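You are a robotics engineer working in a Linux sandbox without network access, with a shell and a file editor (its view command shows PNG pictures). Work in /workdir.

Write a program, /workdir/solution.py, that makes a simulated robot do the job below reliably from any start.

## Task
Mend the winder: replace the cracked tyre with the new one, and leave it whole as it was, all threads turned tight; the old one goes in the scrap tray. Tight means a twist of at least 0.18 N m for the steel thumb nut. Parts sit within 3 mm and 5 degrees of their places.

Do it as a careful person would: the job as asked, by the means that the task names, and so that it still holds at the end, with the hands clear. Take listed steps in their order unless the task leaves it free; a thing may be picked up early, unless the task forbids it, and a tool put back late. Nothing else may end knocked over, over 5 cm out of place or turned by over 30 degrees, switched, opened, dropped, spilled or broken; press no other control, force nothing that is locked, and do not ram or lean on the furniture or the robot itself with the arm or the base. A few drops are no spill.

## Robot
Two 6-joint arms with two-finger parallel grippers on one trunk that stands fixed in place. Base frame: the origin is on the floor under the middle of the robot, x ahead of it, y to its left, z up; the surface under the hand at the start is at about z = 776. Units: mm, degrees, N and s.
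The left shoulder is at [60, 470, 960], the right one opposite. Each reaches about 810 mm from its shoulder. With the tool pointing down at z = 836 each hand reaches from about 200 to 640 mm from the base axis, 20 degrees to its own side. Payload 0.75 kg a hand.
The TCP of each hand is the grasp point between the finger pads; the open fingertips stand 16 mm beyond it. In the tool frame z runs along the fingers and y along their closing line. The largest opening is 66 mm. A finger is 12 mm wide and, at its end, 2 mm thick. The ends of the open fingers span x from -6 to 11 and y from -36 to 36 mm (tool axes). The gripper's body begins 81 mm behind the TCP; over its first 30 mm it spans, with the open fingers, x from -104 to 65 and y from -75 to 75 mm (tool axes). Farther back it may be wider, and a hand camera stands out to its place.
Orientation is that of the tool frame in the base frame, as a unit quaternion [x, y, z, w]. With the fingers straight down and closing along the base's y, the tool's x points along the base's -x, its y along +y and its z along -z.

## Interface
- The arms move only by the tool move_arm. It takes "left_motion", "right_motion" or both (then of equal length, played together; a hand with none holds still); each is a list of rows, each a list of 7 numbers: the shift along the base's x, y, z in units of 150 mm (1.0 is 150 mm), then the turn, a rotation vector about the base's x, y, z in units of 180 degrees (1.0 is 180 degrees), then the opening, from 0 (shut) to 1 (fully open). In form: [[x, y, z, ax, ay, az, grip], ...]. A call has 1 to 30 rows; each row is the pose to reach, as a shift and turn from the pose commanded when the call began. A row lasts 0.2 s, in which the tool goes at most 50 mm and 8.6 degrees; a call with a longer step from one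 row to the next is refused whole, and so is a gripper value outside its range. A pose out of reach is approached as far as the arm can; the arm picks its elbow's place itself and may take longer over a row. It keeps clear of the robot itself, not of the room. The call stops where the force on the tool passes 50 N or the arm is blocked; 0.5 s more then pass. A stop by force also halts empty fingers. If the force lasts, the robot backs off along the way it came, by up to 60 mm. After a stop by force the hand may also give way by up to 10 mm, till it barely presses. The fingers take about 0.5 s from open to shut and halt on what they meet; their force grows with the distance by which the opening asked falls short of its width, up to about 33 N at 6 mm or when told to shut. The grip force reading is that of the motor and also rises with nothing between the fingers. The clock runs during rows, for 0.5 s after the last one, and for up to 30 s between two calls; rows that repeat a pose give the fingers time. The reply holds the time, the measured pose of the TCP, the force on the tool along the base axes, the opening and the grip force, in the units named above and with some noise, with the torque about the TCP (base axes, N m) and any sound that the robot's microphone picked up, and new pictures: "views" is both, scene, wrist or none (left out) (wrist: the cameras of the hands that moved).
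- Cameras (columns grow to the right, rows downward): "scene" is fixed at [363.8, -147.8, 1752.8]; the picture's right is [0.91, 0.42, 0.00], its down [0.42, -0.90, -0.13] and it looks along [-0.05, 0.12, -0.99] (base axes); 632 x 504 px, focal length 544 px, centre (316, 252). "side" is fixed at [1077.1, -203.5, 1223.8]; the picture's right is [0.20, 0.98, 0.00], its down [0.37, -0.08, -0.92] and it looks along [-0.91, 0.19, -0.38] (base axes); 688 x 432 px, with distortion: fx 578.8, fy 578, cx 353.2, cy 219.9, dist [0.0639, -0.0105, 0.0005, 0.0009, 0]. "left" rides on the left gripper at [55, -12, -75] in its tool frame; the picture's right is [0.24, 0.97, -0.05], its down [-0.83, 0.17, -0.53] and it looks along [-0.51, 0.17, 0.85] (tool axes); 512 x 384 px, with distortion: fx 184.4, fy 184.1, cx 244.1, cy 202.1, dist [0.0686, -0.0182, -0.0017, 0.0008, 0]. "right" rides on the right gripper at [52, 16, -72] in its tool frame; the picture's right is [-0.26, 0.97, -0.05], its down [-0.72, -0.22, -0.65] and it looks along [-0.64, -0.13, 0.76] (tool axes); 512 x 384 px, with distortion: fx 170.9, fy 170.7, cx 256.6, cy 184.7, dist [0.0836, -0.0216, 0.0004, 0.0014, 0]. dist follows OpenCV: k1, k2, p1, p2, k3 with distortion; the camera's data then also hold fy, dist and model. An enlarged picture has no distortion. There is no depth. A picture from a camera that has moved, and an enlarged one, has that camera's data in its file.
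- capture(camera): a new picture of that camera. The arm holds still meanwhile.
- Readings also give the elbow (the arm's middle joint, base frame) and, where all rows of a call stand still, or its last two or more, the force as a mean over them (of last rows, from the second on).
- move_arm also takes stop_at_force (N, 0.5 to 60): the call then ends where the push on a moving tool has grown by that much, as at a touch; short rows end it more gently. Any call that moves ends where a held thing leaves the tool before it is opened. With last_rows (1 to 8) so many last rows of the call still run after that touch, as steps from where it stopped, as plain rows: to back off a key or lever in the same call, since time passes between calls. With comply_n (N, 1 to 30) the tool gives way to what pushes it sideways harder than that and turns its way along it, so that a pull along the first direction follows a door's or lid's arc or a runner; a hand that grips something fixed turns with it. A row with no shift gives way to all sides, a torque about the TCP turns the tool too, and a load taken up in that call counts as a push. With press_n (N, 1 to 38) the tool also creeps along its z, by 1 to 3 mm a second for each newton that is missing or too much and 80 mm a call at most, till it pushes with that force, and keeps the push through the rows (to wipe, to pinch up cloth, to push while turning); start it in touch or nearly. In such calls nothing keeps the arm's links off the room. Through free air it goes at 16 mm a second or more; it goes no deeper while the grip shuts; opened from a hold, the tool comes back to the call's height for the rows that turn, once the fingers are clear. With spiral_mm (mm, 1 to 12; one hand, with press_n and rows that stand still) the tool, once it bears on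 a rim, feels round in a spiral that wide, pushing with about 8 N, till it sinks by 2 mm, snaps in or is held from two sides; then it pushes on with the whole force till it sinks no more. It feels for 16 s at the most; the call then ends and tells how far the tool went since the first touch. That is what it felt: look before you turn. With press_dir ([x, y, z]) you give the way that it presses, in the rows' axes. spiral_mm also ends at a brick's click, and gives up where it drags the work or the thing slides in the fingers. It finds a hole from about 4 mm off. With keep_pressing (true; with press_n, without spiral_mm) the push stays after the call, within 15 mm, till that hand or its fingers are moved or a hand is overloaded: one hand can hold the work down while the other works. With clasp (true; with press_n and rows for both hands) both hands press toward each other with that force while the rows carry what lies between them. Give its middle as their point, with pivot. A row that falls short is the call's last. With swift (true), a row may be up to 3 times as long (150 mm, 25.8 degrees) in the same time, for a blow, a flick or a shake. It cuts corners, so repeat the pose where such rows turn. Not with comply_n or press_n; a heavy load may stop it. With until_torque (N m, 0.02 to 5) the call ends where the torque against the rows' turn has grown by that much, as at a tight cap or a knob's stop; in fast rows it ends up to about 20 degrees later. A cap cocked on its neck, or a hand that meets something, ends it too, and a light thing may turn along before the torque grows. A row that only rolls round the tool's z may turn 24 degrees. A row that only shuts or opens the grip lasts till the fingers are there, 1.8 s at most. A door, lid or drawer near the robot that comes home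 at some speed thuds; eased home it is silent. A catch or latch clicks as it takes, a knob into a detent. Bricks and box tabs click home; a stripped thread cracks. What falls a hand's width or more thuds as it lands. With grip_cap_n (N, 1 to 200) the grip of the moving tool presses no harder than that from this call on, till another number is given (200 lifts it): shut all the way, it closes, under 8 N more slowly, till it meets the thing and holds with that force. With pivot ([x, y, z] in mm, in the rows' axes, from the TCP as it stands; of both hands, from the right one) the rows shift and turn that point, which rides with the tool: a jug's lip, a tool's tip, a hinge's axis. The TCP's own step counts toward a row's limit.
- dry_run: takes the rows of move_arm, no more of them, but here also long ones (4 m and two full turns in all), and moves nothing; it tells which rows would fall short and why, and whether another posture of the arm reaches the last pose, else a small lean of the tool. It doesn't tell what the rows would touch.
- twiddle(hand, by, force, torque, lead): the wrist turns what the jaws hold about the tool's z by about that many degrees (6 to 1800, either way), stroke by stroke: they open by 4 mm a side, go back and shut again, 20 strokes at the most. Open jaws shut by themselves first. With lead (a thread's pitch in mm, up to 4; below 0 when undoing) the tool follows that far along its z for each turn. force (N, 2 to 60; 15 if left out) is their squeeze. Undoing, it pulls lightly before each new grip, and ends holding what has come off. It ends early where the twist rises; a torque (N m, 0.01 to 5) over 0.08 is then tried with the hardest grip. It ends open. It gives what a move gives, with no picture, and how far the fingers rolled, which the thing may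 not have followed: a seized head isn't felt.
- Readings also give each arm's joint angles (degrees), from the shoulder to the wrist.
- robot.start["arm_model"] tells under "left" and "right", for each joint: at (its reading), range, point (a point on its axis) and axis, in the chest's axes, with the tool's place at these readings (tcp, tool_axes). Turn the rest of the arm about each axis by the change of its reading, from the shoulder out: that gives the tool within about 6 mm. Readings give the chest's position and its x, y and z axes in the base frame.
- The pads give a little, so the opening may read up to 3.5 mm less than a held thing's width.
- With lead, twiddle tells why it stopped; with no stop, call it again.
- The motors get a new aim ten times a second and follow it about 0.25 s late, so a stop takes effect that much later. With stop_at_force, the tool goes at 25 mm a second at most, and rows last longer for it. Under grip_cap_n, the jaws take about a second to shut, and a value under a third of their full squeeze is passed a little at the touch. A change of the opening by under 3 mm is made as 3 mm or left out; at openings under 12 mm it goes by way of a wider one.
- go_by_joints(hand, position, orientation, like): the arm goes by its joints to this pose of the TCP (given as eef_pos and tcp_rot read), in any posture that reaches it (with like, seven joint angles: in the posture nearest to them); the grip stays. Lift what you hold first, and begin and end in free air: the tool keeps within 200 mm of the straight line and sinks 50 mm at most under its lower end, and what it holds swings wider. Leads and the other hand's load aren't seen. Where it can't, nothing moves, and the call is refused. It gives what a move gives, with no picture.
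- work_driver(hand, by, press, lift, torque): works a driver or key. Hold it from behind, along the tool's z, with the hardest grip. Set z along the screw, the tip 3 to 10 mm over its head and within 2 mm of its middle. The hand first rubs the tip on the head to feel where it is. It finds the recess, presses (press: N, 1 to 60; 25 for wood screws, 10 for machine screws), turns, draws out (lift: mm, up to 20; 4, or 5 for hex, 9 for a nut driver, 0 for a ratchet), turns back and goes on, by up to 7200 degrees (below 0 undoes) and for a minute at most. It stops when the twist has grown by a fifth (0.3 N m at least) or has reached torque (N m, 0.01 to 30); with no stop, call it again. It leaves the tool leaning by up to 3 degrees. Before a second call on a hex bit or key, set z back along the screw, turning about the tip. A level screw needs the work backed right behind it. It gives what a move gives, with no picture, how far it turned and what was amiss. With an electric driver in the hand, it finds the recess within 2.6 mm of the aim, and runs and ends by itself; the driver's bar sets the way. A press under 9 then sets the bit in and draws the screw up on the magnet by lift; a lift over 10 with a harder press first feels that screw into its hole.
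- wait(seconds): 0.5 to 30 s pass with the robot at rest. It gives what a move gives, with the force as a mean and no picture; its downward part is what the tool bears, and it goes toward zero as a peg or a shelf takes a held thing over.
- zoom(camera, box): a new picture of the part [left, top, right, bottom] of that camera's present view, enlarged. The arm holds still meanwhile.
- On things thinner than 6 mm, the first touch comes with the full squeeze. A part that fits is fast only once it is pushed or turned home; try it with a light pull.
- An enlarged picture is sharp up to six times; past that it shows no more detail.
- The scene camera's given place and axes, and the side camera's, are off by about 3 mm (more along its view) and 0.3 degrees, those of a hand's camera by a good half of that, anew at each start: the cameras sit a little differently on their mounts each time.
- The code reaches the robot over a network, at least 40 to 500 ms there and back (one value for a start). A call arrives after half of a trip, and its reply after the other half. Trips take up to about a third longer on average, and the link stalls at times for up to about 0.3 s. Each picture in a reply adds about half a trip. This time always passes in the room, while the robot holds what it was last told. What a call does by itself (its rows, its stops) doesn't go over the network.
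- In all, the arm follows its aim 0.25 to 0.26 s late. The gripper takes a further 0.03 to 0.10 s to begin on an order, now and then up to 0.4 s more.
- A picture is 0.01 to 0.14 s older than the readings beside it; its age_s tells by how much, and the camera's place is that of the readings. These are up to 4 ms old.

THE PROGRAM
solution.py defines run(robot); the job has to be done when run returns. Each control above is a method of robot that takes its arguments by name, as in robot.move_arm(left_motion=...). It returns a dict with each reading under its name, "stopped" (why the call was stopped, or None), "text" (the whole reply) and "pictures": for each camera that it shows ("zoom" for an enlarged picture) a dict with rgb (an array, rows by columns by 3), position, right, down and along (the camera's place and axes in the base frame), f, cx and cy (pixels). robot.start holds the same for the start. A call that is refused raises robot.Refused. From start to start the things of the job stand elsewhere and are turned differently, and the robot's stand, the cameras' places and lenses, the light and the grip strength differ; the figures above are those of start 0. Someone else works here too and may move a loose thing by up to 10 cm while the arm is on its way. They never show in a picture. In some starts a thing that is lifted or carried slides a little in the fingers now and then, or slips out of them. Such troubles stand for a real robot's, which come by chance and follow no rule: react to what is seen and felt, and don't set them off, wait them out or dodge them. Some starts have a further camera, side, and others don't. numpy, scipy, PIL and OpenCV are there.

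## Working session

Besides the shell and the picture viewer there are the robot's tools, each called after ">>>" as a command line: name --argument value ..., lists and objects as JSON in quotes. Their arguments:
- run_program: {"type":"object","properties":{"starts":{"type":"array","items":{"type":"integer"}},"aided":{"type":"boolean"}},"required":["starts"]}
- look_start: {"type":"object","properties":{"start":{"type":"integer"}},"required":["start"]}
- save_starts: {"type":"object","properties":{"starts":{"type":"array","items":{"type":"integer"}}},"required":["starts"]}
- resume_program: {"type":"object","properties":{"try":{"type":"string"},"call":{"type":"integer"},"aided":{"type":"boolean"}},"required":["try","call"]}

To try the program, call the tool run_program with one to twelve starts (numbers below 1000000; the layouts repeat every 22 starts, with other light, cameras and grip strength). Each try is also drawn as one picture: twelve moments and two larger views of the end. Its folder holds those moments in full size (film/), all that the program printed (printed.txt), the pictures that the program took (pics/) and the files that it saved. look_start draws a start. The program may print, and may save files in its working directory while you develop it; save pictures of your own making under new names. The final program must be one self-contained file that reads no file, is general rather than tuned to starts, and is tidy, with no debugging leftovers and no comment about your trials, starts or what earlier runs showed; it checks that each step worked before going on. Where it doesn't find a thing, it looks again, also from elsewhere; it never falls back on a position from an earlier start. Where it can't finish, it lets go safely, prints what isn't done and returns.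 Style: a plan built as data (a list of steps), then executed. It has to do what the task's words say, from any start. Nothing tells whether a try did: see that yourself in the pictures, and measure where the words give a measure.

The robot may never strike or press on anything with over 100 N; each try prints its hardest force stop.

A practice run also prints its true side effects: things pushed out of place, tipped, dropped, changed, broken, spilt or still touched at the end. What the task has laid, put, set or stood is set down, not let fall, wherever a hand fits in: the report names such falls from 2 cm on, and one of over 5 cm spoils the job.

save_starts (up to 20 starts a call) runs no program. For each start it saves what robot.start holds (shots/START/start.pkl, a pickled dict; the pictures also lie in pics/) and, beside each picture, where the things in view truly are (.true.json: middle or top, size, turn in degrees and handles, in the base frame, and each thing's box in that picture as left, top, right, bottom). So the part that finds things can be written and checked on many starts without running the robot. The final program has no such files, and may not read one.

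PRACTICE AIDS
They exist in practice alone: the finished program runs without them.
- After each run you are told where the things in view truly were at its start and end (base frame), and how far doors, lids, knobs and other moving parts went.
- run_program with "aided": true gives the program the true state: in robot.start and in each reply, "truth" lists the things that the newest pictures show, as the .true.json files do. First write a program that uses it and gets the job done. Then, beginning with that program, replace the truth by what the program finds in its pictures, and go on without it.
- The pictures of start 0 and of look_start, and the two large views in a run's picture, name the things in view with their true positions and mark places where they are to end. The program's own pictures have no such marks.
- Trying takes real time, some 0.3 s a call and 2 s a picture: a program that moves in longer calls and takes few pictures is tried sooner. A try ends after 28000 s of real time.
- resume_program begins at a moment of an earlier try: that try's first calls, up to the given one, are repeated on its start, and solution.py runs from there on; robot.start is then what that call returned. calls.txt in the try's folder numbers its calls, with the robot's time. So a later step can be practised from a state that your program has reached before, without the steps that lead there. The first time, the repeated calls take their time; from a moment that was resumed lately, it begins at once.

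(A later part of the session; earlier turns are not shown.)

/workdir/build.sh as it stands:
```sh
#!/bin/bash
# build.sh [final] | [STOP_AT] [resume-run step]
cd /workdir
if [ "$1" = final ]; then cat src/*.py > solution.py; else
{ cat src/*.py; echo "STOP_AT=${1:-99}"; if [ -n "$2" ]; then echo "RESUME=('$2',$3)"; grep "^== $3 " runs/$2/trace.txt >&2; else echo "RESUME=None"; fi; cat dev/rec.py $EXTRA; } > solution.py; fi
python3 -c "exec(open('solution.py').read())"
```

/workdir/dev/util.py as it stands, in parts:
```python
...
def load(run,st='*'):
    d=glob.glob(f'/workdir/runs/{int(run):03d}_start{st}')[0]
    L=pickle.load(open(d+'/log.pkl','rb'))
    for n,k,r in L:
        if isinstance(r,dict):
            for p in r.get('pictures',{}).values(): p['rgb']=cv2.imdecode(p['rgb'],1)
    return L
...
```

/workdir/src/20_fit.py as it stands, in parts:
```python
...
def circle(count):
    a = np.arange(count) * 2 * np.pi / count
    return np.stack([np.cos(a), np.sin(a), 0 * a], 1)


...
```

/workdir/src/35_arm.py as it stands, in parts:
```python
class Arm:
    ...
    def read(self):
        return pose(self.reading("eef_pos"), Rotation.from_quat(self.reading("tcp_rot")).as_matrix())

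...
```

```bash
cd /workdir && cat dev/rec.py dev/x_strip.py dev/tight.py dev/ev.py dev/fv.py dev/util.py dev/smoke.py
```

```text
# ---- dev recorder ----
import pickle as _pk, traceback as _tb, sys as _sys, os as _os, time as _time
np.set_printoptions(precision=1,suppress=True,linewidth=250)
_LOG=None
def _log(*a): print(*a,file=_LOG,flush=True)
class _Rec:
    def __init__(s,robot):
        s._r=robot; s.start=robot.start; s.Refused=robot.Refused; s.log=[('start',{},s._pack(robot.start))]; s.n=0; s.truth={}
    def _pack(s,r):
        if not isinstance(r,dict): return r
        r=dict(r)
        r['pictures']={c:{**p,'rgb':None} for c,p in (r.get('pictures') or {}).items()}
        return r
    def __getattr__(s,n):
        f=getattr(s._r,n)
        def g(**k):
            try: r=f(**k)
            except s.Refused as e: _log('REFUSED',n,e); raise
            s.n+=1; s.log.append((n,k,s._pack(r)))
            for t in r.get('truth') or []: s.truth[t['name']]=t
            if r.get('stopped'): _log('      STOP',r['stopped'])
            for l in r['text'].split('\n'):
                if 'sound' in l or 'heard' in l: _log('      SOUND',l)
            return r
        return g
_FITS=[]
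def _wrap(cls,name,after):
    f=getattr(cls,name)
    def g(self,*a,**k):
        n=REC.n
        r=f(self,*a,**k); t=after(self,r,n,*a,**k)
        if t: _log(f'{REC.n:4d} {name}',*t)
        return r
    setattr(cls,name,g)
def _rel(T):
    W=M.winder if M.winder is not None else pose()
    return f'{T[:3,3]-W[:3,3]} tilt {np.degrees(T[:2,2])}'
def _st(a): return f"{a.side[0]} {_rel(a.tool)} j6 {a.joints[5]:.0f} F{a.reading('ft_force')} tw {a.twist():.2f} w {a.width} sp {a.chain.spare_reach(a.read):.0f}"
_fit=fit
def fit(view,solids,T,freedom,*a,**k):
    r=_fit(view,solids,T,freedom,*a,**k);who=_sys._getframe(1).f_code.co_name
    for d in(2,3,4):
        if who in('match','<genexpr>','<listcomp>'):who=_sys._getframe(d).f_code.co_name
    if who=='recognise' and _FITS and _FITS[-1]['n']==REC.n and _FITS[-1]['support']>=r.support-.02:return r
    if not hasattr(view,'png'): view.png=cv2.imencode('.png',view.rgb)[1]
    _FITS.append(dict(n=REC.n,who=who,view={k:v for k,v in view.__dict__.items() if k not in('rgb','smooth')},solids=solids,T=T,freedom=freedom,a=a,k=k,pose=r.pose,support=r.support))
    _log(f'{REC.n:4d}    fit#{len(_FITS)-1} {who} {r.support:.2f} n{r.count} moved {(inv(T)@r.pose)[:3,3]} {rotvec(sized(r.pose,1/norm(r.pose[:3,0]))[:3,:3]@sized(T,1/norm(T[:3,0]))[:3,:3].T)}')
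    return r
def _hold(a): H=inv(a.hold);return f'in hand {H[:3,3]} {np.degrees(H[:2,2])}'
_wrap(Arm,'settle',lambda s,r,n,g,*a:(REC.n-n,'calls miss',difference(g,s.tool),_st(s)))
_wrap(Arm,'travel',lambda s,r,n,*g,**k:('miss',difference(g[-1],s.tool),_st(s)))
_wrap(Arm,'creep',lambda s,r,n,*g,**k:(REC.n-n,'calls left %.1f'%r,_st(s)))
_wrap(Arm,'roll',lambda s,r,n,*g,**k:('%.0f'%r,_st(s)))
_wrap(Arm,'wring',lambda s,r,n,*g,**k:(_st(s),))
_wrap(Arm,'set_grip',lambda s,r,n,*g,**k:(_st(s),s.reading('finger_force')))
_wrap(Bench,'sight',lambda s,r,n,a,*g,**k:('err',a.error,'W',s.winder[:3,3],'%.1f'%heading(s.winder[:,0])))
_wrap(Bench,'calibrate',lambda s,r,n,a:REC.n>n and ('table %.1f size %.3f'%(s.table,s.size),'mount',a.mount[:3,3]))
_wrap(Arm,'calibrate_camera',lambda a,r,n:('mount',a.mount[:3,3]))
_wrap(Bench,'inspect_load',lambda s,r,n,a:(_hold(a),_rel(a.tool@inv(a.hold))))
_wrap(Bench,'gauge',lambda s,r,n,*a:(_rel(r.pose),'level %.2f'%s.level_of(r.pose)))
_wrap(Planner,'best_grasp',lambda s,r,n,p,*a,**k:(r[0].side,r[1:],p.name,_rel(s.place_of(p)),'%.0f'%angle(s.place_of(p)[:3,2],UP),_tr(p.name)))
_wrap(Arm,'bear',lambda s,r,n,f:(f,_st(s)))
_wrap(Bench,'recognise',lambda s,r,n,v,p,*a:(p.name,None if r is None else (apply(r,p.middle),'%.0f'%angle(r[:3,2],UP)),_tr(p.name)))
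def _tr(name): return [('TRUE',t.get('centre'),t.get('tilt')) for k,t in REC.truth.items() if name in k]
def _state(m):
    ps=list(m.parts.values())
    return dict(m={k:v for k,v in m.__dict__.items() if k not in('robot','arms','fixed','parts','body','main','nut')},fixed={k:{a:b for a,b in v.__dict__.items() if a not in('smooth','png')} for k,v in m.fixed.items()},
        arms=[{k:(v.name if k=='load' and v else v) for k,v in a.__dict__.items() if k not in('robot','chain','lens','reply')} for a in m.arms],
        main=m.arms.index(m.main) if m.__dict__.get('main') else None,
        parts={p.name:{k:v for k,v in p.__dict__.items() if k in('pose','level')} for p in ps})
_carry=carry_out;_CK={}
def carry_out(m,step):
    global M;M=m;i=_PLAN.index(step)
    _CK[i]=(REC.n,_pk.dumps(_state(m)));_log(f'== {i} {step.what} call {REC.n}');t=_time.process_time()
    if i==STOP_AT: raise SystemExit
    r=_carry(m,step);_log('   cpu %.0f'%(_time.process_time()-t))
    for k,t in REC.truth.items():
        if k in('steel thumb nut','brass clamp disc','cracked tyre','new tyre','table bobbin winder') and (not step.parts or step.parts[0] in k or 'winder' in k):_log('   truth',k,t.get('centre'),t.get('yaw'),t.get('tilt'))
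    return r
_print=print
def print(*a,**k):
    _print(*a,**k)
    if 'file' not in k:_log('!!',REC.n,*a)
_run=run;_PLAN=list(PLAN)
def run(robot):
    global REC,_LOG,Mender
    _LOG=open('trace.txt','w');REC=rec=_Rec(robot);first=dict(robot.start)
    try:
        if RESUME:
            first,ck=_pk.load(open(f'/workdir/runs/{RESUME[0]}/ck.pkl','rb'));rec.n,st=ck[RESUME[1]];st=_pk.loads(st)
            now,rec.start=rec.start,first;m=Mender(rec);m.__dict__.update(st['m'])
            for a,d in zip(m.arms,st['arms']):
                a.__dict__.update(d);a.load=m.parts.get(a.load);a.reply=now if 'left_eef_pos' in now else None
            if m.arms[0].reply is None:
                r=rec.wait(seconds=.5)
                for a in m.arms:a.reply=r
            for k,d in st['fixed'].items():m.fixed[k].__dict__.update(d);m.fixed[k].smooth=cv2.GaussianBlur(d['rgb'].astype(np.float32),(0,0),.8)
            if st.get('main') is not None:m.main=m.arms[st['main']]
            for n,d in st['parts'].items():m.parts[n].__dict__.update(d)
            PLAN[:]=_PLAN[RESUME[1]:];Mender=lambda r:m
        _run(rec)
    except SystemExit: pass
    except Exception: print(_tb.format_exc())
    finally:
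        _pk.dump(rec.log,open('log.pkl','wb'));_pk.dump((first,_CK),open('ck.pkl','wb'))
        plain=lambda s:(type(s).__name__,s.__dict__)
        for f in _FITS:f['solids']=[plain(s) for s in f['solids']];f['view']['screens']=[(plain(s),w) for s,w in f['view']['screens']]
        _pk.dump(_FITS,open('fits.pkl','wb'))
TIGHT_AIM=0.9
ATTEMPTS=4
_t=Mender.tighten
def _tighten(self):
    arm=self.reach_nut()
    for k in range(4):
        self.take_nut(arm,self.WRING,PAD_MIDDLE,self.WRING_PRESS)
        for _ in range(16):arm.wring(5)
        self.release(arm,self.nut)
PLAN[8]=_PLAN[8]=PLAN[8]._replace(action=_tighten)
import sys,pickle,re,numpy as np
from scipy.spatial.transform import Rotation
def show(run,frm=8,full=False):
    L=pickle.load(open(f'/workdir/runs/{run}/log.pkl','rb'))
    tr=open(f'/workdir/runs/{run}/trace.txt').read()
    n0=int(re.search(rf'== {frm} .* call (\d+)',tr)[1])
    T={};out=[];last=None;tot=0
    for i,(n,k,r) in enumerate(L):
        for x in r.get('truth') or []:T[x['name']]=x
        if i<n0 or n!='move_arm':continue
        S='left' if 'left_motion' in k else 'right'
        rows=np.array(k[S+'_motion'])
        if rows[-1,6]>0.1 or abs(rows[-1,5])*180<3: continue
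        z=Rotation.from_quat(r[S+'_tcp_rot']).as_matrix()[:,2]
        W,N,D=T['table bobbin winder'],T['steel thumb nut'],T['brass clamp disc']
        rel=N['yaw']-W['yaw'];d=0 if last is None else (last-rel+20)%360-20;last=rel
        out.append(f"[{i} cmd{-rows[-1,5]*180:.0f} tw{-np.dot(r[S+'_torque'],z):.2f} nut+{d:.0f} W{W['yaw']:.0f}{' S' if r['stopped'] else ''}]")
    print(run,S,' '.join(out if full else out[4:]))
for s in sys.argv[2:]: show(f'{int(sys.argv[1]):03d}_start{s}')
# ev.py run from to name... : truth of things per call
import sys,pickle
L=pickle.load(open(f'/workdir/runs/{sys.argv[1]}/log.pkl','rb'))
for i in range(int(sys.argv[2]),min(len(L),int(sys.argv[3])+1)):
    n,k,r=L[i];S='left' if 'left_motion' in k or k.get('hand')=='left' else 'right'
    t=[(x['name'].split()[-1],x.get('centre'),x.get('yaw'),x.get('tilt')) for x in r.get('truth') or [] if any(a in x['name'] for a in sys.argv[4:])]
    print(i,n,len(k.get(S+'_motion',[])) or '',r.get('clock') or '',r.get(S+'_eef_pos') or '',r.get(S+'_grip_width') or '',*t,(r.get('stopped') or '')[:60])
# fv.py run fit# fit# ... : draws recorded fits
import sys;sys.path.insert(0,'/workdir/dev')
from util import *
import util
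def solid(t):
    s=object.__new__(getattr(util,t[0]));s.__dict__.update(t[1]);return s
_C={}
def fits(run):
    if run not in _C:_C[run]=pickle.load(open(f'/workdir/runs/{run}/fits.pkl','rb'))
    return _C[run]
def getfit(run,i):
    f=dict(fits(run)[i]);v=object.__new__(View);v.__dict__.update(f['view']);v.rgb=cv2.imdecode(v.png,1)
    v.smooth=cv2.GaussianBlur(v.rgb.astype(np.float32),(0,0),.8);v.screens=[(solid(s),w) for s,w in v.screens]
    f['view']=v;f['solids']=[solid(s) for s in f['solids']];return f
if __name__=='__main__':
    ims=[];raw=False
    for a in sys.argv[1:]:
        if a=='raw':raw=not raw
        elif 'start' in a:run=a
        else:
            f=getfit(run,int(a));ims.append(draw(f['view'],[] if raw else [(f['solids'],f['pose'])],2,f"{run} #{a} {f['who']} {f['support']:.2f}"))
    c=1 if len(ims)==1 else 2 if len(ims)<5 else 3 if len(ims)<10 else 4
    sheet(ims,c,min(1000,1500//c))
import pickle,glob,json,sys,time
for f in sorted(glob.glob('/workdir/src/*.py')): exec(compile(open(f).read(),f,'exec'))
np.set_printoptions(precision=2,suppress=True,linewidth=200)
def load(run,st='*'):
    d=glob.glob(f'/workdir/runs/{int(run):03d}_start{st}')[0]
    L=pickle.load(open(d+'/log.pkl','rb'))
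    for n,k,r in L:
        if isinstance(r,dict):
            for p in r.get('pictures',{}).values(): p['rgb']=cv2.imdecode(p['rgb'],1)
    return L
def tool(r,S): return pose(r[S+'_eef_pos'],Rotation.from_quat(r[S+'_tcp_rot']).as_matrix())
def draw(view,items,k=2,text='',crop=None):
    im=cv2.resize(np.ascontiguousarray(view.rgb[:,:,::-1]),None,fx=k,fy=k,interpolation=cv2.INTER_CUBIC)
    for (solids,T),col in zip(items,[(0,255,0),(255,0,255),(0,255,255),(0,0,255)]):
        p,t,o=visible_outline(view,solids,T)
        for u in (view.project(apply(T,p))+.5)*k-.5: cv2.circle(im,(int(u[0]*8),int(u[1]*8)),6,col,-1,cv2.LINE_AA,3)
    if crop is not None: im=np.ascontiguousarray(im[int(crop[1]*k):int(crop[3]*k),int(crop[0]*k):int(crop[2]*k)])
    cv2.putText(im,text,(5,22),0,.7,(0,255,255),2)
    return im
def sheet(ims,cols=3,w=640,out='/workdir/m.png',ratio=.75):
    h=int(w*ratio);o=[]
    for im in ims:
        k=min(w/im.shape[1],h/im.shape[0]);im=cv2.resize(im,None,fx=k,fy=k,interpolation=cv2.INTER_AREA)
        c=np.zeros((h,w,3),np.uint8);c[:im.shape[0],:im.shape[1]]=im[:h,:w];o.append(c)
    while len(o)%cols:o.append(o[0]*0)
    cv2.imwrite(out,np.vstack([np.hstack(o[j:j+cols]) for j in range(0,len(o),cols)]))
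import pickle,runpy,os
os.makedirs('/tmp/sm',exist_ok=True);os.chdir('/tmp/sm')
S=pickle.load(open('/workdir/shots/0/start.pkl','rb'))
class R:
    start=S
    class Refused(Exception):pass
    def __getattr__(s,n):return lambda **k:{**S,'stopped':None,'pictures':{**S['pictures'],'zoom':S['pictures'][k.get('camera','scene')]}}
g=runpy.run_path('/workdir/solution.py');g['run'].__globals__['ATTEMPTS']=1;g['run'](R())
```

```bash
cd /workdir && EXTRA=dev/x_strip.py ./build.sh && python3 dev/smoke.py | tail -5
```

```text
unscrew the thumb nut: the winder is not where it was
Not done: unscrew the thumb nut; lay the thumb nut aside; lay the clamp disc aside; put the cracked tyre in the scrap tray; fit the new tyre; put the clamp disc back; screw the thumb nut on; tighten the thumb nut; look the work over
```

>>> run_program --starts '[2,8,12,15]' --aided true

```text
start 2: the program ran to its end; ended at 662 s after 599 calls; force stops 0; side effects: none; picture: runs/020_start2/film.png
truly, at the start (base frame, mm): table bobbin winder middle [461.0, -22.0, 812.0], turned -104.0 degrees; new tyre middle [469.0, -190.0, 792.0], turned -176.0 degrees; brass clamp disc middle [458.0, -33.0, 832.0], turned -104.0 degrees; steel thumb nut middle [458.0, -33.0, 844.0], turned -104.0 degrees; cracked tyre middle [458.0, -33.0, 823.0], turned -104.0 degrees; scrap top [521.0, 194.0, 783.0], turned -106.0 degrees; spare tyre board middle [472.0, -250.0, 783.0], turned -119.0 degrees; scrap tray middle [521.0, 194.0, 791.0], turned -106.0 degrees
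truly, at the end (base frame, mm): table bobbin winder middle [447.0, -44.0, 812.0], turned -106.0 degrees; new tyre middle [444.0, -55.0, 823.0], turned -62.0 degrees; brass clamp disc middle [444.0, -55.0, 832.0], turned -69.0 degrees; steel thumb nut middle [444.0, -55.0, 843.0], turned 97.0 degrees; cracked tyre middle [532.0, 196.0, 788.0], turned -83.0 degrees; scrap top [527.0, 198.0, 783.0], turned -107.0 degrees; spare tyre board middle [472.0, -250.0, 783.0], turned -118.0 degrees; tailors chalk middle [600.0, -712.0, 783.0], turned -107.0 degrees; steel ruler middle [657.0, -423.0, 779.0], turned 121.0 degrees; scrap tray middle [527.0, 198.0, 791.0], turned -107.0 degrees
unscrew the thumb nut: the fingers missed the thumb nut
The winder is mended.

start 8: the program ran to its end; ended at 603 s after 542 calls; force stops 0; side effects: none; picture: runs/020_start8/film.png
truly, at the start (base frame, mm): table bobbin winder middle [418.0, -55.0, 808.0], turned -93.0 degrees; new tyre middle [450.0, -251.0, 789.0], turned 27.0 degrees; brass clamp disc middle [418.0, -66.0, 828.0], turned -93.0 degrees; steel thumb nut middle [418.0, -66.0, 838.0], turned -93.0 degrees; cracked tyre middle [418.0, -66.0, 818.0], turned -93.0 degrees; scrap top [449.0, 199.0, 780.0], turned 12.0 degrees; scrap tray middle [449.0, 199.0, 787.0], turned 12.0 degrees; spare tyre board middle [488.0, -239.0, 780.0], turned -88.0 degrees
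truly, at the end (base frame, mm): table bobbin winder middle [410.0, -57.0, 808.0], turned -95.0 degrees; new tyre middle [410.0, -68.0, 818.0], turned 38.0 degrees; brass clamp disc middle [410.0, -69.0, 827.0], turned -147.0 degrees; steel thumb nut middle [409.0, -68.0, 838.0], turned -57.0 degrees; cracked tyre middle [451.0, 198.0, 785.0], turned -71.0 degrees; scrap top [449.0, 199.0, 780.0], turned 12.0 degrees; spare tyre board middle [488.0, -239.0, 780.0], turned -88.0 degrees; scrap tray middle [449.0, 199.0, 787.0], turned 12.0 degrees; dotted tie cloth middle [682.0, 409.0, 789.0], its own corners [[519.0, 505.0, 790.0], [551.0, 285.0, 789.0], [828.0, 323.0, 789.0], [797.0, 542.0, 792.0]], 100% lying open
truly, parts that move: iron heat dial turns from 0 (shut) to 270 (open) degrees: 0 at the start, 0 to 0 on the way, 0 at the end
The winder is mended.

start 12: the program ran to its end; ended at 852 s after 561 calls; force stops 0; side effects: none; picture: runs/020_start12/film.png
truly, at the start (base frame, mm): table bobbin winder middle [418.0, 9.0, 813.0], turned -83.0 degrees; new tyre middle [403.0, -160.0, 793.0], turned 69.0 degrees; brass clamp disc middle [419.0, -3.0, 835.0], turned -83.0 degrees; steel thumb nut middle [419.0, -3.0, 846.0], turned -83.0 degrees; cracked tyre middle [419.0, -3.0, 825.0], turned -83.0 degrees; scrap top [448.0, 184.0, 784.0], turned -84.0 degrees; spare tyre board middle [428.0, -194.0, 784.0], turned -93.0 degrees; scrap tray middle [448.0, 184.0, 790.0], turned -84.0 degrees
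truly, at the end (base frame, mm): table bobbin winder middle [415.0, 4.0, 813.0], turned -83.0 degrees; new tyre middle [417.0, -8.0, 825.0], turned 59.0 degrees; brass clamp disc middle [417.0, -9.0, 834.0], turned 102.0 degrees; steel thumb nut middle [417.0, -8.0, 846.0], turned 164.0 degrees; cracked tyre middle [447.0, 184.0, 789.0], turned -67.0 degrees; scrap top [448.0, 184.0, 784.0], turned -84.0 degrees; spare tyre board middle [423.0, -189.0, 784.0], turned -93.0 degrees; scrap tray middle [448.0, 184.0, 790.0], turned -84.0 degrees; steel ruler middle [662.0, -407.0, 780.0], turned 130.0 degrees; tailors chalk middle [656.0, -672.0, 784.0], turned -16.0 degrees
truly, parts that move: iron heat dial turns from 0 (shut) to 270 (open) degrees: 0 at the start, 0 to 0 on the way, 0 at the end
The winder is mended.

start 15: the program ran to its end; ended at 452 s after 289 calls; force stops 0; side effects: none; picture: runs/020_start15/film.png
truly, at the start (base frame, mm): table bobbin winder middle [476.0, 76.0, 804.0], turned -85.0 degrees; new tyre middle [582.0, 181.0, 785.0], turned 131.0 degrees; brass clamp disc middle [477.0, 64.0, 824.0], turned -85.0 degrees; steel thumb nut middle [477.0, 64.0, 835.0], turned -85.0 degrees; cracked tyre middle [477.0, 64.0, 815.0], turned -85.0 degrees; scrap top [461.0, -124.0, 776.0], turned -104.0 degrees; scrap tray middle [461.0, -124.0, 784.0], turned -104.0 degrees; spare tyre board middle [609.0, 232.0, 776.0], turned -87.0 degrees; steel ruler middle [634.0, -347.0, 773.0], turned 117.0 degrees
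truly, at the end (base frame, mm): table bobbin winder middle [465.0, 84.0, 804.0], turned -92.0 degrees; new tyre middle [582.0, 181.0, 785.0], turned 131.0 degrees; brass clamp disc middle [440.0, 220.0, 776.0], turned -94.0 degrees; steel thumb nut middle [376.0, 51.0, 779.0], turned -102.0 degrees; cracked tyre middle [371.0, -19.0, 777.0], turned -90.0 degrees; scrap top [461.0, -124.0, 776.0], turned -104.0 degrees; tailors chalk middle [587.0, -636.0, 776.0], turned -125.0 degrees; dotted cloth strip middle [501.0, -768.0, 773.0], its own corners [[441.0, -857.0, 773.0], [508.0, -872.0, 773.0], [556.0, -678.0, 773.0], [489.0, -663.0, 773.0]], 100% lying open; paper ball middle [529.0, 808.0, 784.0], turned -49.0 degrees; steel ruler middle [634.0, -347.0, 773.0], turned 117.0 degrees; start key middle [671.0, -746.0, 958.0], slid to -0.0 (shut 0.0, open 3.0)
truly, parts that move: start key slides from 0 (shut) to 3 (open) mm: -0 at the start, -0 to -0 on the way, -0 at the end
put the cracked tyre in the scrap tray: the scrap tray is not where it was
put the cracked tyre in the scrap tray: the scrap tray is not where it was
put the cracked tyre in the scrap tray: the scrap tray is not where it was
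put the cracked tyre in the scrap tray: the scrap tray is not where it was
Not done: put the cracked tyre in the scrap tray; fit the new tyre; put the clamp disc back; screw the thumb nut on; tighten the thumb nut; look the work over
```

```bash
cd /workdir && python3 dev/tight.py 20 2 8 12 | cut -c1-3500
```

```text
020_start2 right [502 cmd5 tw0.26 nut+1 W-104] [503 cmd5 tw0.09 nut+0 W-104] [504 cmd5 tw0.32 nut+1 W-104] [505 cmd5 tw0.33 nut+4 W-104] [506 cmd5 tw0.38 nut+4 W-104] [507 cmd5 tw0.50 nut+4 W-104] [508 cmd5 tw0.40 nut+5 W-104] [509 cmd5 tw0.47 nut+3 W-104] [510 cmd5 tw0.47 nut+3 W-104] [511 cmd5 tw0.39 nut+4 W-104] [512 cmd5 tw0.41 nut+5 W-104] [513 cmd5 tw0.39 nut+5 W-104] [523 cmd5 tw0.19 nut+0 W-104] [524 cmd5 tw0.28 nut+0 W-104] [525 cmd5 tw0.42 nut+0 W-104] [526 cmd5 tw0.45 nut+1 W-104] [527 cmd5 tw0.49 nut+4 W-104] [528 cmd5 tw0.42 nut+5 W-104] [529 cmd5 tw0.45 nut+5 W-104] [530 cmd5 tw0.42 nut+4 W-104] [531 cmd5 tw0.51 nut+1 W-104] [532 cmd5 tw0.42 nut+1 W-104] [533 cmd5 tw0.36 nut+1 W-104] [534 cmd5 tw0.32 nut+1 W-104] [535 cmd5 tw0.38 nut+0 W-104] [536 cmd5 tw0.51 nut+1 W-104] [537 cmd5 tw0.63 nut+3 W-104] [538 cmd5 tw0.67 nut+3 W-104] [539 cmd-3 tw-0.17 nut+1 W-104] [548 cmd5 tw0.22 nut+-1 W-104] [549 cmd5 tw0.20 nut+0 W-104] [550 cmd5 tw0.25 nut+0 W-104] [551 cmd5 tw0.39 nut+1 W-104] [552 cmd5 tw0.36 nut+0 W-104] [553 cmd5 tw0.33 nut+0 W-104] [554 cmd5 tw0.29 nut+0 W-104] [555 cmd5 tw0.26 nut+1 W-104] [556 cmd5 tw0.44 nut+0 W-104] [557 cmd5 tw0.60 nut+1 W-104] [558 cmd5 tw0.56 nut+2 W-104] [559 cmd5 tw0.54 nut+2 W-104] [560 cmd5 tw0.53 nut+2 W-104] [561 cmd5 tw0.35 nut+1 W-104] [562 cmd5 tw0.39 nut+0 W-104] [563 cmd5 tw0.50 nut+1 W-104] [573 cmd5 tw0.38 nut+1 W-104] [574 cmd5 tw0.33 nut+0 W-104] [575 cmd5 tw0.24 nut+0 W-104] [576 cmd5 tw0.14 nut+0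 W-104] [577 cmd5 tw0.28 nut+0 W-104] [578 cmd5 tw0.48 nut+1 W-104] [579 cmd5 tw0.63 nut+3 W-104] [580 cmd5 tw0.60 nut+2 W-104] [581 cmd5 tw0.58 nut+1 W-104] [582 cmd5 tw0.48 nut+1 W-104] [583 cmd5 tw0.47 nut+0 W-105] [584 cmd5 tw0.44 nut+1 W-105] [585 cmd5 tw0.52 nut+1 W-105] [586 cmd5 tw0.57 nut+1 W-105] [587 cmd5 tw0.63 nut+2 W-105] [588 cmd5 tw0.44 nut+1 W-105]
020_start8 right [443 cmd5 tw0.35 nut+4 W-94] [444 cmd5 tw0.35 nut+5 W-94] [445 cmd5 tw0.37 nut+5 W-94] [446 cmd5 tw0.35 nut+0 W-95] [447 cmd5 tw0.27 nut+1 W-95] [448 cmd5 tw0.29 nut+0 W-95] [449 cmd5 tw0.23 nut+1 W-95] [450 cmd5 tw0.42 nut+1 W-95] [451 cmd5 tw0.46 nut+2 W-95] [452 cmd5 tw0.34 nut+4 W-95] [453 cmd5 tw0.29 nut+6 W-95] [454 cmd5 tw0.26 nut+4 W-95] [464 cmd5 tw0.24 nut+1 W-95] [465 cmd5 tw0.16 nut+0 W-95] [466 cmd5 tw0.33 nut+0 W-95] [467 cmd5 tw0.41 nut+1 W-95] [468 cmd5 tw0.49 nut+1 W-95] [469 cmd5 tw0.38 nut+1 W-95] [470 cmd5 tw0.31 nut+0 W-95] [471 cmd5 tw0.28 nut+0 W-95] [472 cmd5 tw0.21 nut+1 W-95] [473 cmd5 tw0.32 nut+2 W-95] [474 cmd5 tw0.34 nut+4 W-95] [475 cmd5 tw0.39 nut+3 W-95] [476 cmd5 tw0.37 nut+4 W-95] [477 cmd5 tw0.41 nut+4 W-95] [478 cmd5 tw0.38 nut+4 W-95] [479 cmd5 tw0.47 nut+4 W-95] [488 cmd5 tw0.28 nut+0 W-95] [489 cmd5 tw0.21 nut+0 W-95] [490 cmd5 tw0.20 nut+0 W-95] [491 cmd5 tw0.44 nut+0 W-95] [492 cmd5 tw0.48 nut+1 W-95] [493 cmd5 tw0.40 nut+0 W-95] [494 cmd5 tw0.30 nut+1 W-95] [495 cmd5 tw0.27 nut+0 W-95] [496 cmd5 tw0.27 nut+0 W-95] [497 cmd5 tw0.33 nut+1 W-95] [498 cmd5 tw0.30 nut+5 W-95] [499 cmd5 tw0.43 nut+4 W-95] [500 cmd5 tw0.40 nut+5 W-95] [501 cmd5 tw0.41 nut+5 W-95] [502 cmd5 tw0.43 nut+5 W-95] [503 cmd5 tw0.41 nut+4 W-95] [516 cmd5 tw0.30 nut+1 W-95] [517 cmd5 tw0.33 nut+0 W-95] [518 cmd5 tw0.30 nut+0 W-95] [519 cmd5 tw0.45 nut+0 W-95] [520 cmd5 tw0.47 nut+0 W-95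] [521 cmd5 tw0.42 nut+1 W-95] [522 cmd5 tw0.41 nut+1 W-95] [523 cmd5 tw0.36 nut+1 W-95] [524 cmd5 tw0.36 nut+1 W-95] [525 cmd5 tw0.31 nut+1 W-95] [526 cmd5 tw0.49 nut+1 W-95] [527 cmd5 tw0.62 nut+2 W-95] [528 cmd5 tw0.53 nut+4 W-95] [529 cmd5 tw0.59 nut+4 W-95] [530 cmd5 tw0.65 nut+5 W-95] [531 cmd5 tw0.59 nut+5 W-95]
020_start12 right [460 cmd5 tw0.22 nut+5 W-83] [461 cmd5 tw0.23 nut+5 W-83] [462 cmd5 tw0.24 nut+4 W-83] [463 cmd5 tw0.30 nut+5 W-83] [464 cmd5 tw0.30 nut+5 W-83] [465 cmd5 tw0.31 nut+5 W-83] [466 cmd5 tw0.35 nut+3 W-83] [467 cmd5 tw0.25 nut+2 W-83] [468 cmd5 tw0.23 nut+1 W-83] [469 cmd5 tw0.17 nut+0 W-83] [470 cmd5 tw0.28 nut+1 W-83] [471 cmd5 tw0.35 nut+2 W-83] [484 cmd5 tw0.30 nut+1 W-83] [485 cmd5 tw0.20 nut+1 W-83] [486 cmd5 tw0.15 nut+0 W-83] [487 cmd5 tw0.31 nut+0 W-83] [488 cmd5 tw0.40 nut+2 W-83] [489 cmd5 tw0.46 nut+4 W-83] [490 cmd5 tw0.49 nut+4 W-83] [491 cmd5 tw0.57 nut+3 W-83] [492 cmd5 tw0.51 nut+2 W-83] [493 cmd5 tw0.32 nut+1 W-83] [494 cmd5 tw0.37 nut+0 W-83] [495 cmd5 tw0.49 nut+2 W-83] [496 cmd5 tw0.33 nut+1 W-83] [497 cmd5 tw0.50 nut+2 W-83] [498 cmd5 tw0.50 nut+3 W-83] [499 cmd5 tw0.52 nut+5 W-83] [511 cmd5 tw0.34 nut+0 W-83] [512 cmd5 tw0.18 nut+1 W-83] [513 cmd5 tw0.24 nut+0 W-83] [514 cmd5 tw0.44 nut+0 W-83] [515 cmd5 tw0.48 nut+1 W-83] [516 cmd5 tw0.45 nut+1 W-83] [517 cmd5 tw0.42 nut+1 W-83] [518 cmd5 tw0.38 nut+1 W-83] [519 cmd5 tw0.39 nut+1 W-83] [520 cmd5 tw0.28 nut+1 W-83] [521 cmd5 tw0.42 nut+0 W-83] [522 cmd5 tw0.60 nut+2 W-83] [523 cmd5 tw0.59 nut+3 W-83] [524 cmd5 tw0.61 nut+4 W-83] [525 cmd5 tw0.65 nut+4 W-83] [526 cmd5 tw0.67 nut+5 W-83] [527 cmd-3 tw-0.17 nut+1 W-83] [535 cmd5 tw0.28 nut+-1 W-83] [536 cmd5 tw0.17 nut+0 W-83] [537 cmd5 tw0.31 nut+0 W-83] [538 cmd5 tw0.50 nut+1 W-83] [539 cmd5 tw0.44 nut+0 W-83] [540 cmd5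 tw0.30 nut+1 W-83] [541 cmd5 tw0.24 nut+0 W-83] [542 cmd5 tw0.33 nut+0 W-83] [543 cmd5 tw0.43 nut+0 W-83] [544 cmd5 tw0.48 nut+2 W-83] [545 cmd5 tw0.52 nut+5 W-83] [546 cmd5 tw0.57 nut+3 W-83] [547 cmd5 tw0.58 nut+3 W-83] [548 cmd5 tw0.61 nut+2 W-83] [549 cmd5 tw0.62 nut+2 W-83] [550 cmd5 tw0.49 nut+1 W-83]
```

```bash
cd /workdir && grep -E "^==|cpu|!!|truth table|SOUND|STOP" runs/020_start{2,8,12,15}/trace.txt | cut -d: -f2- | cut -c1-150
```

```text
== 0 find the winder, the tray and the new tyre call 0
   cpu 4
   truth table bobbin winder [461.0, -22.0, 812.0] -104.0 0
== 1 unscrew the thumb nut call 13
!! 46 unscrew the thumb nut: the fingers missed the thumb nut
   cpu 6
   truth table bobbin winder [452.0, -37.0, 812.0] -103.0 0
== 2 lay the thumb nut aside call 156
   cpu 1
   truth table bobbin winder [452.0, -37.0, 812.0] -103.0 0
== 3 lay the clamp disc aside call 173
   cpu 3
   truth table bobbin winder [452.0, -38.0, 812.0] -103.0 0
== 4 put the cracked tyre in the scrap tray call 218
   cpu 7
   truth table bobbin winder [452.0, -38.0, 812.0] -103.0 0
== 5 fit the new tyre call 269
   cpu 6
   truth table bobbin winder [452.0, -38.0, 812.0] -103.0 0
== 6 put the clamp disc back call 321
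   cpu 5
   truth table bobbin winder [452.0, -37.0, 812.0] -103.0 0
== 7 screw the thumb nut on call 374
      STOP stopped in row 8 (right hand): the torque grew by the amount asked; the commanded pose is now the measured one
   cpu 8
   truth table bobbin winder [445.0, -47.0, 812.0] -104.0 0
== 8 tighten the thumb nut call 487
   cpu 2
   truth table bobbin winder [447.0, -44.0, 812.0] -106.0 0
== 9 look the work over call 590
   cpu 3
   truth table bobbin winder [447.0, -44.0, 812.0] -106.0 0
== 10 take the hands clear call 599
   cpu 0
   truth table bobbin winder [447.0, -44.0, 812.0] -106.0 0
!! 599 The winder is mended.
== 0 find the winder, the tray and the new tyre call 0
   cpu 4
   truth table bobbin winder [418.0, -55.0, 808.0] -93.0 0
== 1 unscrew the thumb nut call 13
   cpu 5
   truth table bobbin winder [412.0, -60.0, 808.0] -93.0 0
== 2 lay the thumb nut aside call 133
   cpu 1
   truth table bobbin winder [412.0, -60.0, 808.0] -93.0 0
== 3 lay the clamp disc aside call 149
   cpu 5
   truth table bobbin winder [412.0, -60.0, 808.0] -93.0 0
== 4 put the cracked tyre in the scrap tray call 203
   cpu 3
   truth table bobbin winder [412.0, -60.0, 808.0] -93.0 0
== 5 fit the new tyre call 243
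   cpu 6
   truth table bobbin winder [412.0, -60.0, 808.0] -93.0 0
== 6 put the clamp disc back call 287
   cpu 6
   truth table bobbin winder [413.0, -59.0, 808.0] -93.0 0
== 7 screw the thumb nut on call 336
      STOP stopped in row 28 (right hand): the torque grew by the amount asked; the commanded pose is now the measured one
   cpu 8
   truth table bobbin winder [408.0, -64.0, 808.0] -94.0 0
== 8 tighten the thumb nut call 430
   cpu 1
   truth table bobbin winder [410.0, -57.0, 808.0] -95.0 0
== 9 look the work over call 533
   cpu 3
   truth table bobbin winder [410.0, -57.0, 808.0] -95.0 0
== 10 take the hands clear call 542
   cpu 0
   truth table bobbin winder [410.0, -57.0, 808.0] -95.0 0
!! 542 The winder is mended.
== 0 find the winder, the tray and the new tyre call 0
   cpu 4
   truth table bobbin winder [418.0, 9.0, 813.0] -83.0 0
== 1 unscrew the thumb nut call 14
   cpu 5
   truth table bobbin winder [417.0, 6.0, 813.0] -84.0 0
== 2 lay the thumb nut aside call 134
   cpu 1
   truth table bobbin winder [417.0, 6.0, 813.0] -84.0 0
== 3 lay the clamp disc aside call 150
   cpu 4
   truth table bobbin winder [417.0, 6.0, 813.0] -84.0 0
== 4 put the cracked tyre in the scrap tray call 205
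   cpu 3
   truth table bobbin winder [417.0, 6.0, 813.0] -84.0 0
== 5 fit the new tyre call 245
   cpu 5
   truth table bobbin winder [417.0, 6.0, 813.0] -84.0 0
== 6 put the clamp disc back call 298
   cpu 5
   truth table bobbin winder [417.0, 6.0, 813.0] -84.0 0
== 7 screw the thumb nut on call 340
      STOP stopped in row 8 (right hand): the torque grew by the amount asked; the commanded pose is now the measured one
   cpu 8
   truth table bobbin winder [415.0, 4.0, 813.0] -83.0 0
== 8 tighten the thumb nut call 446
   cpu 2
   truth table bobbin winder [415.0, 4.0, 813.0] -83.0 0
== 9 look the work over call 552
   cpu 3
   truth table bobbin winder [415.0, 4.0, 813.0] -83.0 0
== 10 take the hands clear call 561
   cpu 0
   truth table bobbin winder [415.0, 4.0, 813.0] -83.0 0
!! 561 The winder is mended.
== 0 find the winder, the tray and the new tyre call 0
   cpu 4
   truth table bobbin winder [476.0, 76.0, 804.0] -85.0 0
== 1 unscrew the thumb nut call 13
   cpu 6
   truth table bobbin winder [466.0, 83.0, 804.0] -92.0 0
== 2 lay the thumb nut aside call 156
   cpu 1
   truth table bobbin winder [466.0, 83.0, 804.0] -92.0 0
== 3 lay the clamp disc aside call 173
   cpu 3
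   truth table bobbin winder [465.0, 84.0, 804.0] -92.0 0
== 4 put the cracked tyre in the scrap tray call 218
!! 253 put the cracked tyre in the scrap tray: the scrap tray is not where it was
!! 259 put the cracked tyre in the scrap tray: the scrap tray is not where it was
!! 265 put the cracked tyre in the scrap tray: the scrap tray is not where it was
!! 271 put the cracked tyre in the scrap tray: the scrap tray is not where it was
   cpu 4
   truth table bobbin winder [465.0, 84.0, 804.0] -92.0 0
== 10 take the hands clear call 271
   cpu 1
   truth table bobbin winder [465.0, 84.0, 804.0] -92.0 0
!! 289 Not done: put the cracked tyre in the scrap tray; fit the new tyre; put the clamp disc back; screw the thumb nut on; tighten the thumb nut; loo
```

```bash
cd /workdir && cat > dev/tplot.py <<'EOF'
import sys,pickle,re,numpy as np,cv2
from scipy.spatial.transform import Rotation
def series(run,frm,to):
    L=pickle.load(open(f'/workdir/runs/{run}/log.pkl','rb'))
    tr=open(f'/workdir/runs/{run}/trace.txt').read()
    n0=int(re.search(rf'== {frm} .* call (\d+)',tr)[1]);n1=int(re.search(rf'== {to} .* call (\d+)',tr)[1])
    wr={int(m) for m in re.findall(r'(\d+) wring',tr)}
    T={};out=[];last=None;tot=0
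    for i,(n,k,r) in enumerate(L):
        for x in r.get('truth') or []:T[x['name']]=x
        if i<n0 or i>n1 or i not in wr:continue
        S='left' if 'left_motion' in k else 'right'
        z=Rotation.from_quat(r[S+'_tcp_rot']).as_matrix()[:,2]
        W,N=T['table bobbin winder'],T['steel thumb nut']
        rel=N['yaw']-W['yaw'];tot+=0 if last is None else (last-rel+180)%360-180;last=rel
        out.append((i,tot,-np.dot(r[S+'_torque'],z),*r[S+'_ft_force'],r[S+'_grip_width'],*r[S+'_torque'][:2]))
    return np.array(out)
if __name__=='__main__':
    ims=[]
    for s in sys.argv[2:]:
        im=np.full((330,500,3),255,np.uint8);P=lambda a,t:(int(250+a*1.4),int(310-t*420))
        for t in np.arange(0,.8,.1):cv2.line(im,P(-180,t),P(180,t),(210,210,210))
        for a in range(-150,180,50):cv2.line(im,P(a,0),P(a,1),(210,210,210))
        for frm,to,sg,col in((1,2,-1,(255,0,0)),(8,9,1,(0,0,255))):
            try:A=series(f'{int(sys.argv[1]):03d}_start{s}',frm,to)
            except Exception as e:continue
            for j in range(len(A)):
                mv=j and abs(A[j,1]-A[j-1,1])>2.5
                cv2.circle(im,P(A[j,1],sg*A[j,2]),3,col,-1 if mv else 1)
        cv2.putText(im,s,(5,22),0,.7,(0,0,0),2);ims.append(im)
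    while len(ims)%3:ims.append(ims[0]*0)
    cv2.imwrite('/workdir/m.png',np.vstack([np.hstack(ims[j:j+3]) for j in range(0,len(ims),3)]))
EOF
python3 dev/tplot.py 20 2 8 12; sed -n '/== 8/,/== 9/p' runs/020_start8/trace.txt | cut -c1-170 | head -64
```

```text
== 8 tighten the thumb nut call 430
 432 roll -171 r [-2.  -5.1 72.4] tilt [-0.6 -1. ] j6 -39 F[-2.1 -1.8 -3.6] tw -0.02 w 37.4 sp 68
 433    fit#110 sight 0.86 n299 moved [ 2.9 -1.5  0.1] [-0.   0.  -0.6]
 433 sight err [ 0.   0.  -0.1  2.7 -0.1 -0. ] W [407.8 -72.9 777.7] -96.1
 434    fit#111 gauge 0.79 n76 moved [-0.1  0.2 -0.2] [-0.1 -0.1  0. ]
 434 gauge [ 0.2  0.1 54.5] tilt [-0.1  0.1] level 55.72
 436 settle 2 calls miss [-0.5  0.5  0.6 -0.2 -0.1 -0.1] r [ 0.5  3.  73.8] tilt [-0.1  0.2] j6 -38 F[ 3.8  5.2 -0.2] tw -0.05 w 37.4 sp 67
 437 set_grip r [ 0.7  2.5 73.9] tilt [ 0.1 -0.1] j6 -38 F[-1.3 -2.1  0.1] tw 0.01 w 22.7 sp 67 32.9
 438 bear 9.0 r [ 0.7  2.7 73.9] tilt [0.1 0.1] j6 -38 F[ 2.7  2.5 19.2] tw -0.01 w 22.7 sp 68
 439 wring r [ 0.8  2.7 73.9] tilt [0.1 0. ] j6 -34 F[ 4.6  3.6 17.6] tw 0.15 w 22.7 sp 67
 440 wring r [ 1.   2.6 73.9] tilt [0.2 0.1] j6 -29 F[ 3.5  2.8 16.9] tw 0.24 w 22.7 sp 68
 441 wring r [ 1.1  2.5 74. ] tilt [0.2 0.1] j6 -24 F[ 5.9  5.9 17. ] tw 0.24 w 22.7 sp 68
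 442 wring r [ 1.3  2.4 74. ] tilt [0.  0.1] j6 -20 F[-2.8 -4.5 14.4] tw 0.31 w 22.7 sp 67
 443 wring r [ 1.5  2.4 74. ] tilt [0.1 0.2] j6 -15 F[ 5.9  6.3 17.2] tw 0.34 w 22.7 sp 68
 444 wring r [ 1.6  2.3 73.9] tilt [0.1 0.2] j6 -10 F[ 5.7  5.  17.1] tw 0.34 w 22.7 sp 68
 445 wring r [ 1.6  2.1 73.7] tilt [-0.   0.2] j6 -5 F[-0.3 -1.7 15.5] tw 0.36 w 22.7 sp 68
 446 wring r [ 1.7  1.9 73.2] tilt [-0.1 -0.1] j6 0 F[ 0.1 -2.  15.4] tw 0.34 w 22.9 sp 67
 447 wring r [ 1.8  1.6 72.5] tilt [-0.1 -0.1] j6 6 F[ 4.3  5.  16.2] tw 0.26 w 22.7 sp 67
 448 wring r [ 1.8  1.4 72.2] tilt [-0.2 -0.2] j6 10 F[ 1.6  0.  15.5] tw 0.28 w 22.7 sp 67
 449 wring r [ 2.   1.5 71.9] tilt [-0.2 -0.2] j6 15 F[ 0.7  0.8 15.2] tw 0.21 w 22.3 sp 67
 450 wring r [ 2.   1.3 71.5] tilt [-0.3 -0.1] j6 20 F[ 0.   0.2 13.6] tw 0.41 w 22.5 sp 67
 451 wring r [ 2.1  0.9 71.2] tilt [-0.3 -0.2] j6 24 F[ 0.7 -0.1 15.7] tw 0.45 w 22.7 sp 67
 452 wring r [ 2.2  0.8 71.1] tilt [-0.3 -0.1] j6 30 F[-0.1 -0.1 16.2] tw 0.32 w 22.7 sp 67
 453 wring r [ 2.2  0.6 71.1] tilt [-0.3 -0.1] j6 35 F[ 7.6  7.8 18.5] tw 0.28 w 22.7 sp 67
 454 wring r [ 2.2  0.5 71.1] tilt [-0.3 -0.1] j6 40 F[-0.8 -0.1 14.2] tw 0.25 w 22.7 sp 67
 455 bear 0 r [ 2.4  0.5 71.1] tilt [-0.3 -0.1] j6 40 F[-1.5 -2.1  0.6] tw -0.08 w 22.7 sp 67
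 456 set_grip r [ 2.2  0.6 71.1] tilt [-0.4 -0. ] j6 40 F[-3.  -3.7 -2.8] tw 0.03 w 37.6 sp 67 0.1
 457 roll -79 r [ 1.5 -0.  71.4] tilt [-0.5 -0.2] j6 -39 F[-3.  -4.8 -1.8] tw -0.01 w 37.6 sp 67
 458    fit#112 sight 0.86 n291 moved [-0.2  0.8  0.1] [0.  0.2 0.3]
 458 sight err [ 0.   0.  -0.2  2.5 -0.2 -0. ] W [408.8 -72.8 777.7] -95.8
 459    fit#113 gauge 0.78 n76 moved [-0.1  0.1 -0.1] [-0.2  0.1  0. ]
 459 gauge [ 0.1  0.  54.4] tilt [0.1 0.2] level 55.63
 461 settle 2 calls miss [ 0.5 -0.3 -0.1  0.1 -0.   0.2] r [-0.4  3.8 74.5] tilt [-0.  -0.1] j6 -38 F[-6.7 -7.3 -4.6] tw -0.09 w 37.6 sp 66
 462 set_grip r [-0.3  3.9 74.8] tilt [-0.  -0.1] j6 -38 F[-11.4 -11.3  -2.1] tw 0.02 w 22.9 sp 65 32.8
 463 bear 9.0 r [-0.4  4.  74.8] tilt [-0.  -0.1] j6 -38 F[ 2.4  3.4 15.8] tw -0.02 w 22.9 sp 65
 464 wring r [-0.2  3.8 74.5] tilt [ 0.  -0.1] j6 -34 F[-1.3 -3.2 13.9] tw 0.23 w 22.7 sp 66
 465 wring r [ 0.1  3.5 73.7] tilt [-0.1 -0.2] j6 -29 F[-3.5 -4.6 13.3] tw 0.15 w 22.5 sp 65
 466 wring r [ 0.3  3.2 73.3] tilt [-0.1 -0.2] j6 -24 F[-4.3 -6.3 13. ] tw 0.32 w 22.3 sp 66
 467 wring r [ 0.5  3.  73. ] tilt [-0.2 -0.4] j6 -20 F[ -7.2 -11.3  13.5] tw 0.40 w 22.7 sp 65
 468 wring r [ 0.6  2.9 72.7] tilt [-0.2 -0.4] j6 -15 F[ 0.2 -1.9 13.5] tw 0.47 w 22.7 sp 65
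 469 wring r [ 0.9  2.9 72. ] tilt [-0.2 -0.4] j6 -10 F[ 0.1 -2.1 13.1] tw 0.37 w 23.0 sp 65
 470 wring r [ 1.1  2.7 71.6] tilt [-0.2 -0.3] j6 -5 F[-0.1 -1.1 13.2] tw 0.30 w 23.0 sp 65
 471 wring r [ 1.4  2.4 71.2] tilt [-0.3 -0.4] j6 1 F[ 7.2  7.1 14.8] tw 0.27 w 23.0 sp 65
 472 wring r [ 1.5  2.2 70.9] tilt [-0.3 -0.4] j6 6 F[ 0.7 -1.4 13.5] tw 0.20 w 22.7 sp 65
 473 wring r [ 1.7  2.1 70.9] tilt [-0.3 -0.4] j6 10 F[-0.4 -2.9 13.3] tw 0.31 w 22.7 sp 65
 474 wring r [ 1.9  1.9 70.9] tilt [-0.3 -0.3] j6 15 F[-1.2 -3.1 14.1] tw 0.33 w 22.5 sp 65
 475 wring r [ 1.6  1.5 70.9] tilt [-0.4 -0.5] j6 20 F[-1.5 -2.7 13.3] tw 0.38 w 22.5 sp 65
 476 wring r [ 1.7  1.3 70.8] tilt [-0.5 -0.5] j6 25 F[ 1.1  0.  15.4] tw 0.36 w 22.3 sp 65
 477 wring r [ 1.5  1.  70.8] tilt [-0.5 -0.5] j6 30 F[ 1.4  1.3 14.9] tw 0.40 w 22.3 sp 65
 478 wring r [ 1.7  0.7 70.8] tilt [-0.6 -0.5] j6 35 F[ 1.   0.1 16.3] tw 0.37 w 22.3 sp 65
 479 wring r [ 1.4  0.5 70.8] tilt [-0.5 -0.4] j6 39 F[11.9 11.8 18.2] tw 0.46 w 22.5 sp 66
 480 bear 0 r [ 1.5  0.3 70.8] tilt [-0.6 -0.3] j6 40 F[3.8 4.5 1.5] tw -0.05 w 22.3 sp 66
 481 set_grip r [ 2.2 -0.4 71.1] tilt [-0.5 -0.4] j6 39 F[ 1.4  0.7 -1.4] tw -0.03 w 37.4 sp 66 0.0
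 482 roll -79 r [ 2.  -0.4 71.7] tilt [-0.6 -0.4] j6 -40 F[-2.  -1.8 -2.1] tw 0.00 w 37.4 sp 65
 483    fit#114 sight 0.86 n293 moved [-2.5  0.1 -0.1] [-0.1 -0.1 -0.3]
 483 sight err [ 0.   0.  -0.1  2.7 -0.2 -0. ] W [409.  -70.3 777.7] -96.1
 484    fit#115 gauge 0.78 n76 moved [-0.   0.3 -0.2] [-0.2 -0.1 -0. ]
 484 gauge [ 0.3 -0.  54.2] tilt [-0.1  0.2] level 55.40
 485 settle 1 calls miss [ 0.  -0.2 -1.   0.1 -0.1 -0.1] r [ 0.   3.7 75.2] tilt [-0.1 -0.1] j6 -38 F[-7.4 -8.1 -3.3] tw -0.02 w 37.4 sp 63
 486 set_grip r [-0.1  4.1 75.5] tilt [0.  0.1] j6 -38 F[5.6 4.4 0.4] tw 0.04 w 23.0 sp 64 33.6
 487 bear 9.0 r [-0.1  4.2 75.4] tilt [0.1 0.2] j6 -38 F[10.9 12.9 21. ] tw -0.00 w 23.0 sp 64
 488 wring r [ 0.   4.1 75.1] tilt [0.  0.1] j6 -34 F[ 0.3  0.2 15. ] tw 0.27 w 23.0 sp 64
 489 wring r [ 0.4  3.7 74.4] tilt [0.  0.1] j6 -29 F[ 0.2 -1.9 14.4] tw 0.20 w 22.9 sp 64
 490 wring r [ 0.6  3.4 73.9] tilt [-0.  0.] j6 -24 F[-1.7 -3.5 14.9] tw 0.19 w 22.5 sp 64
```

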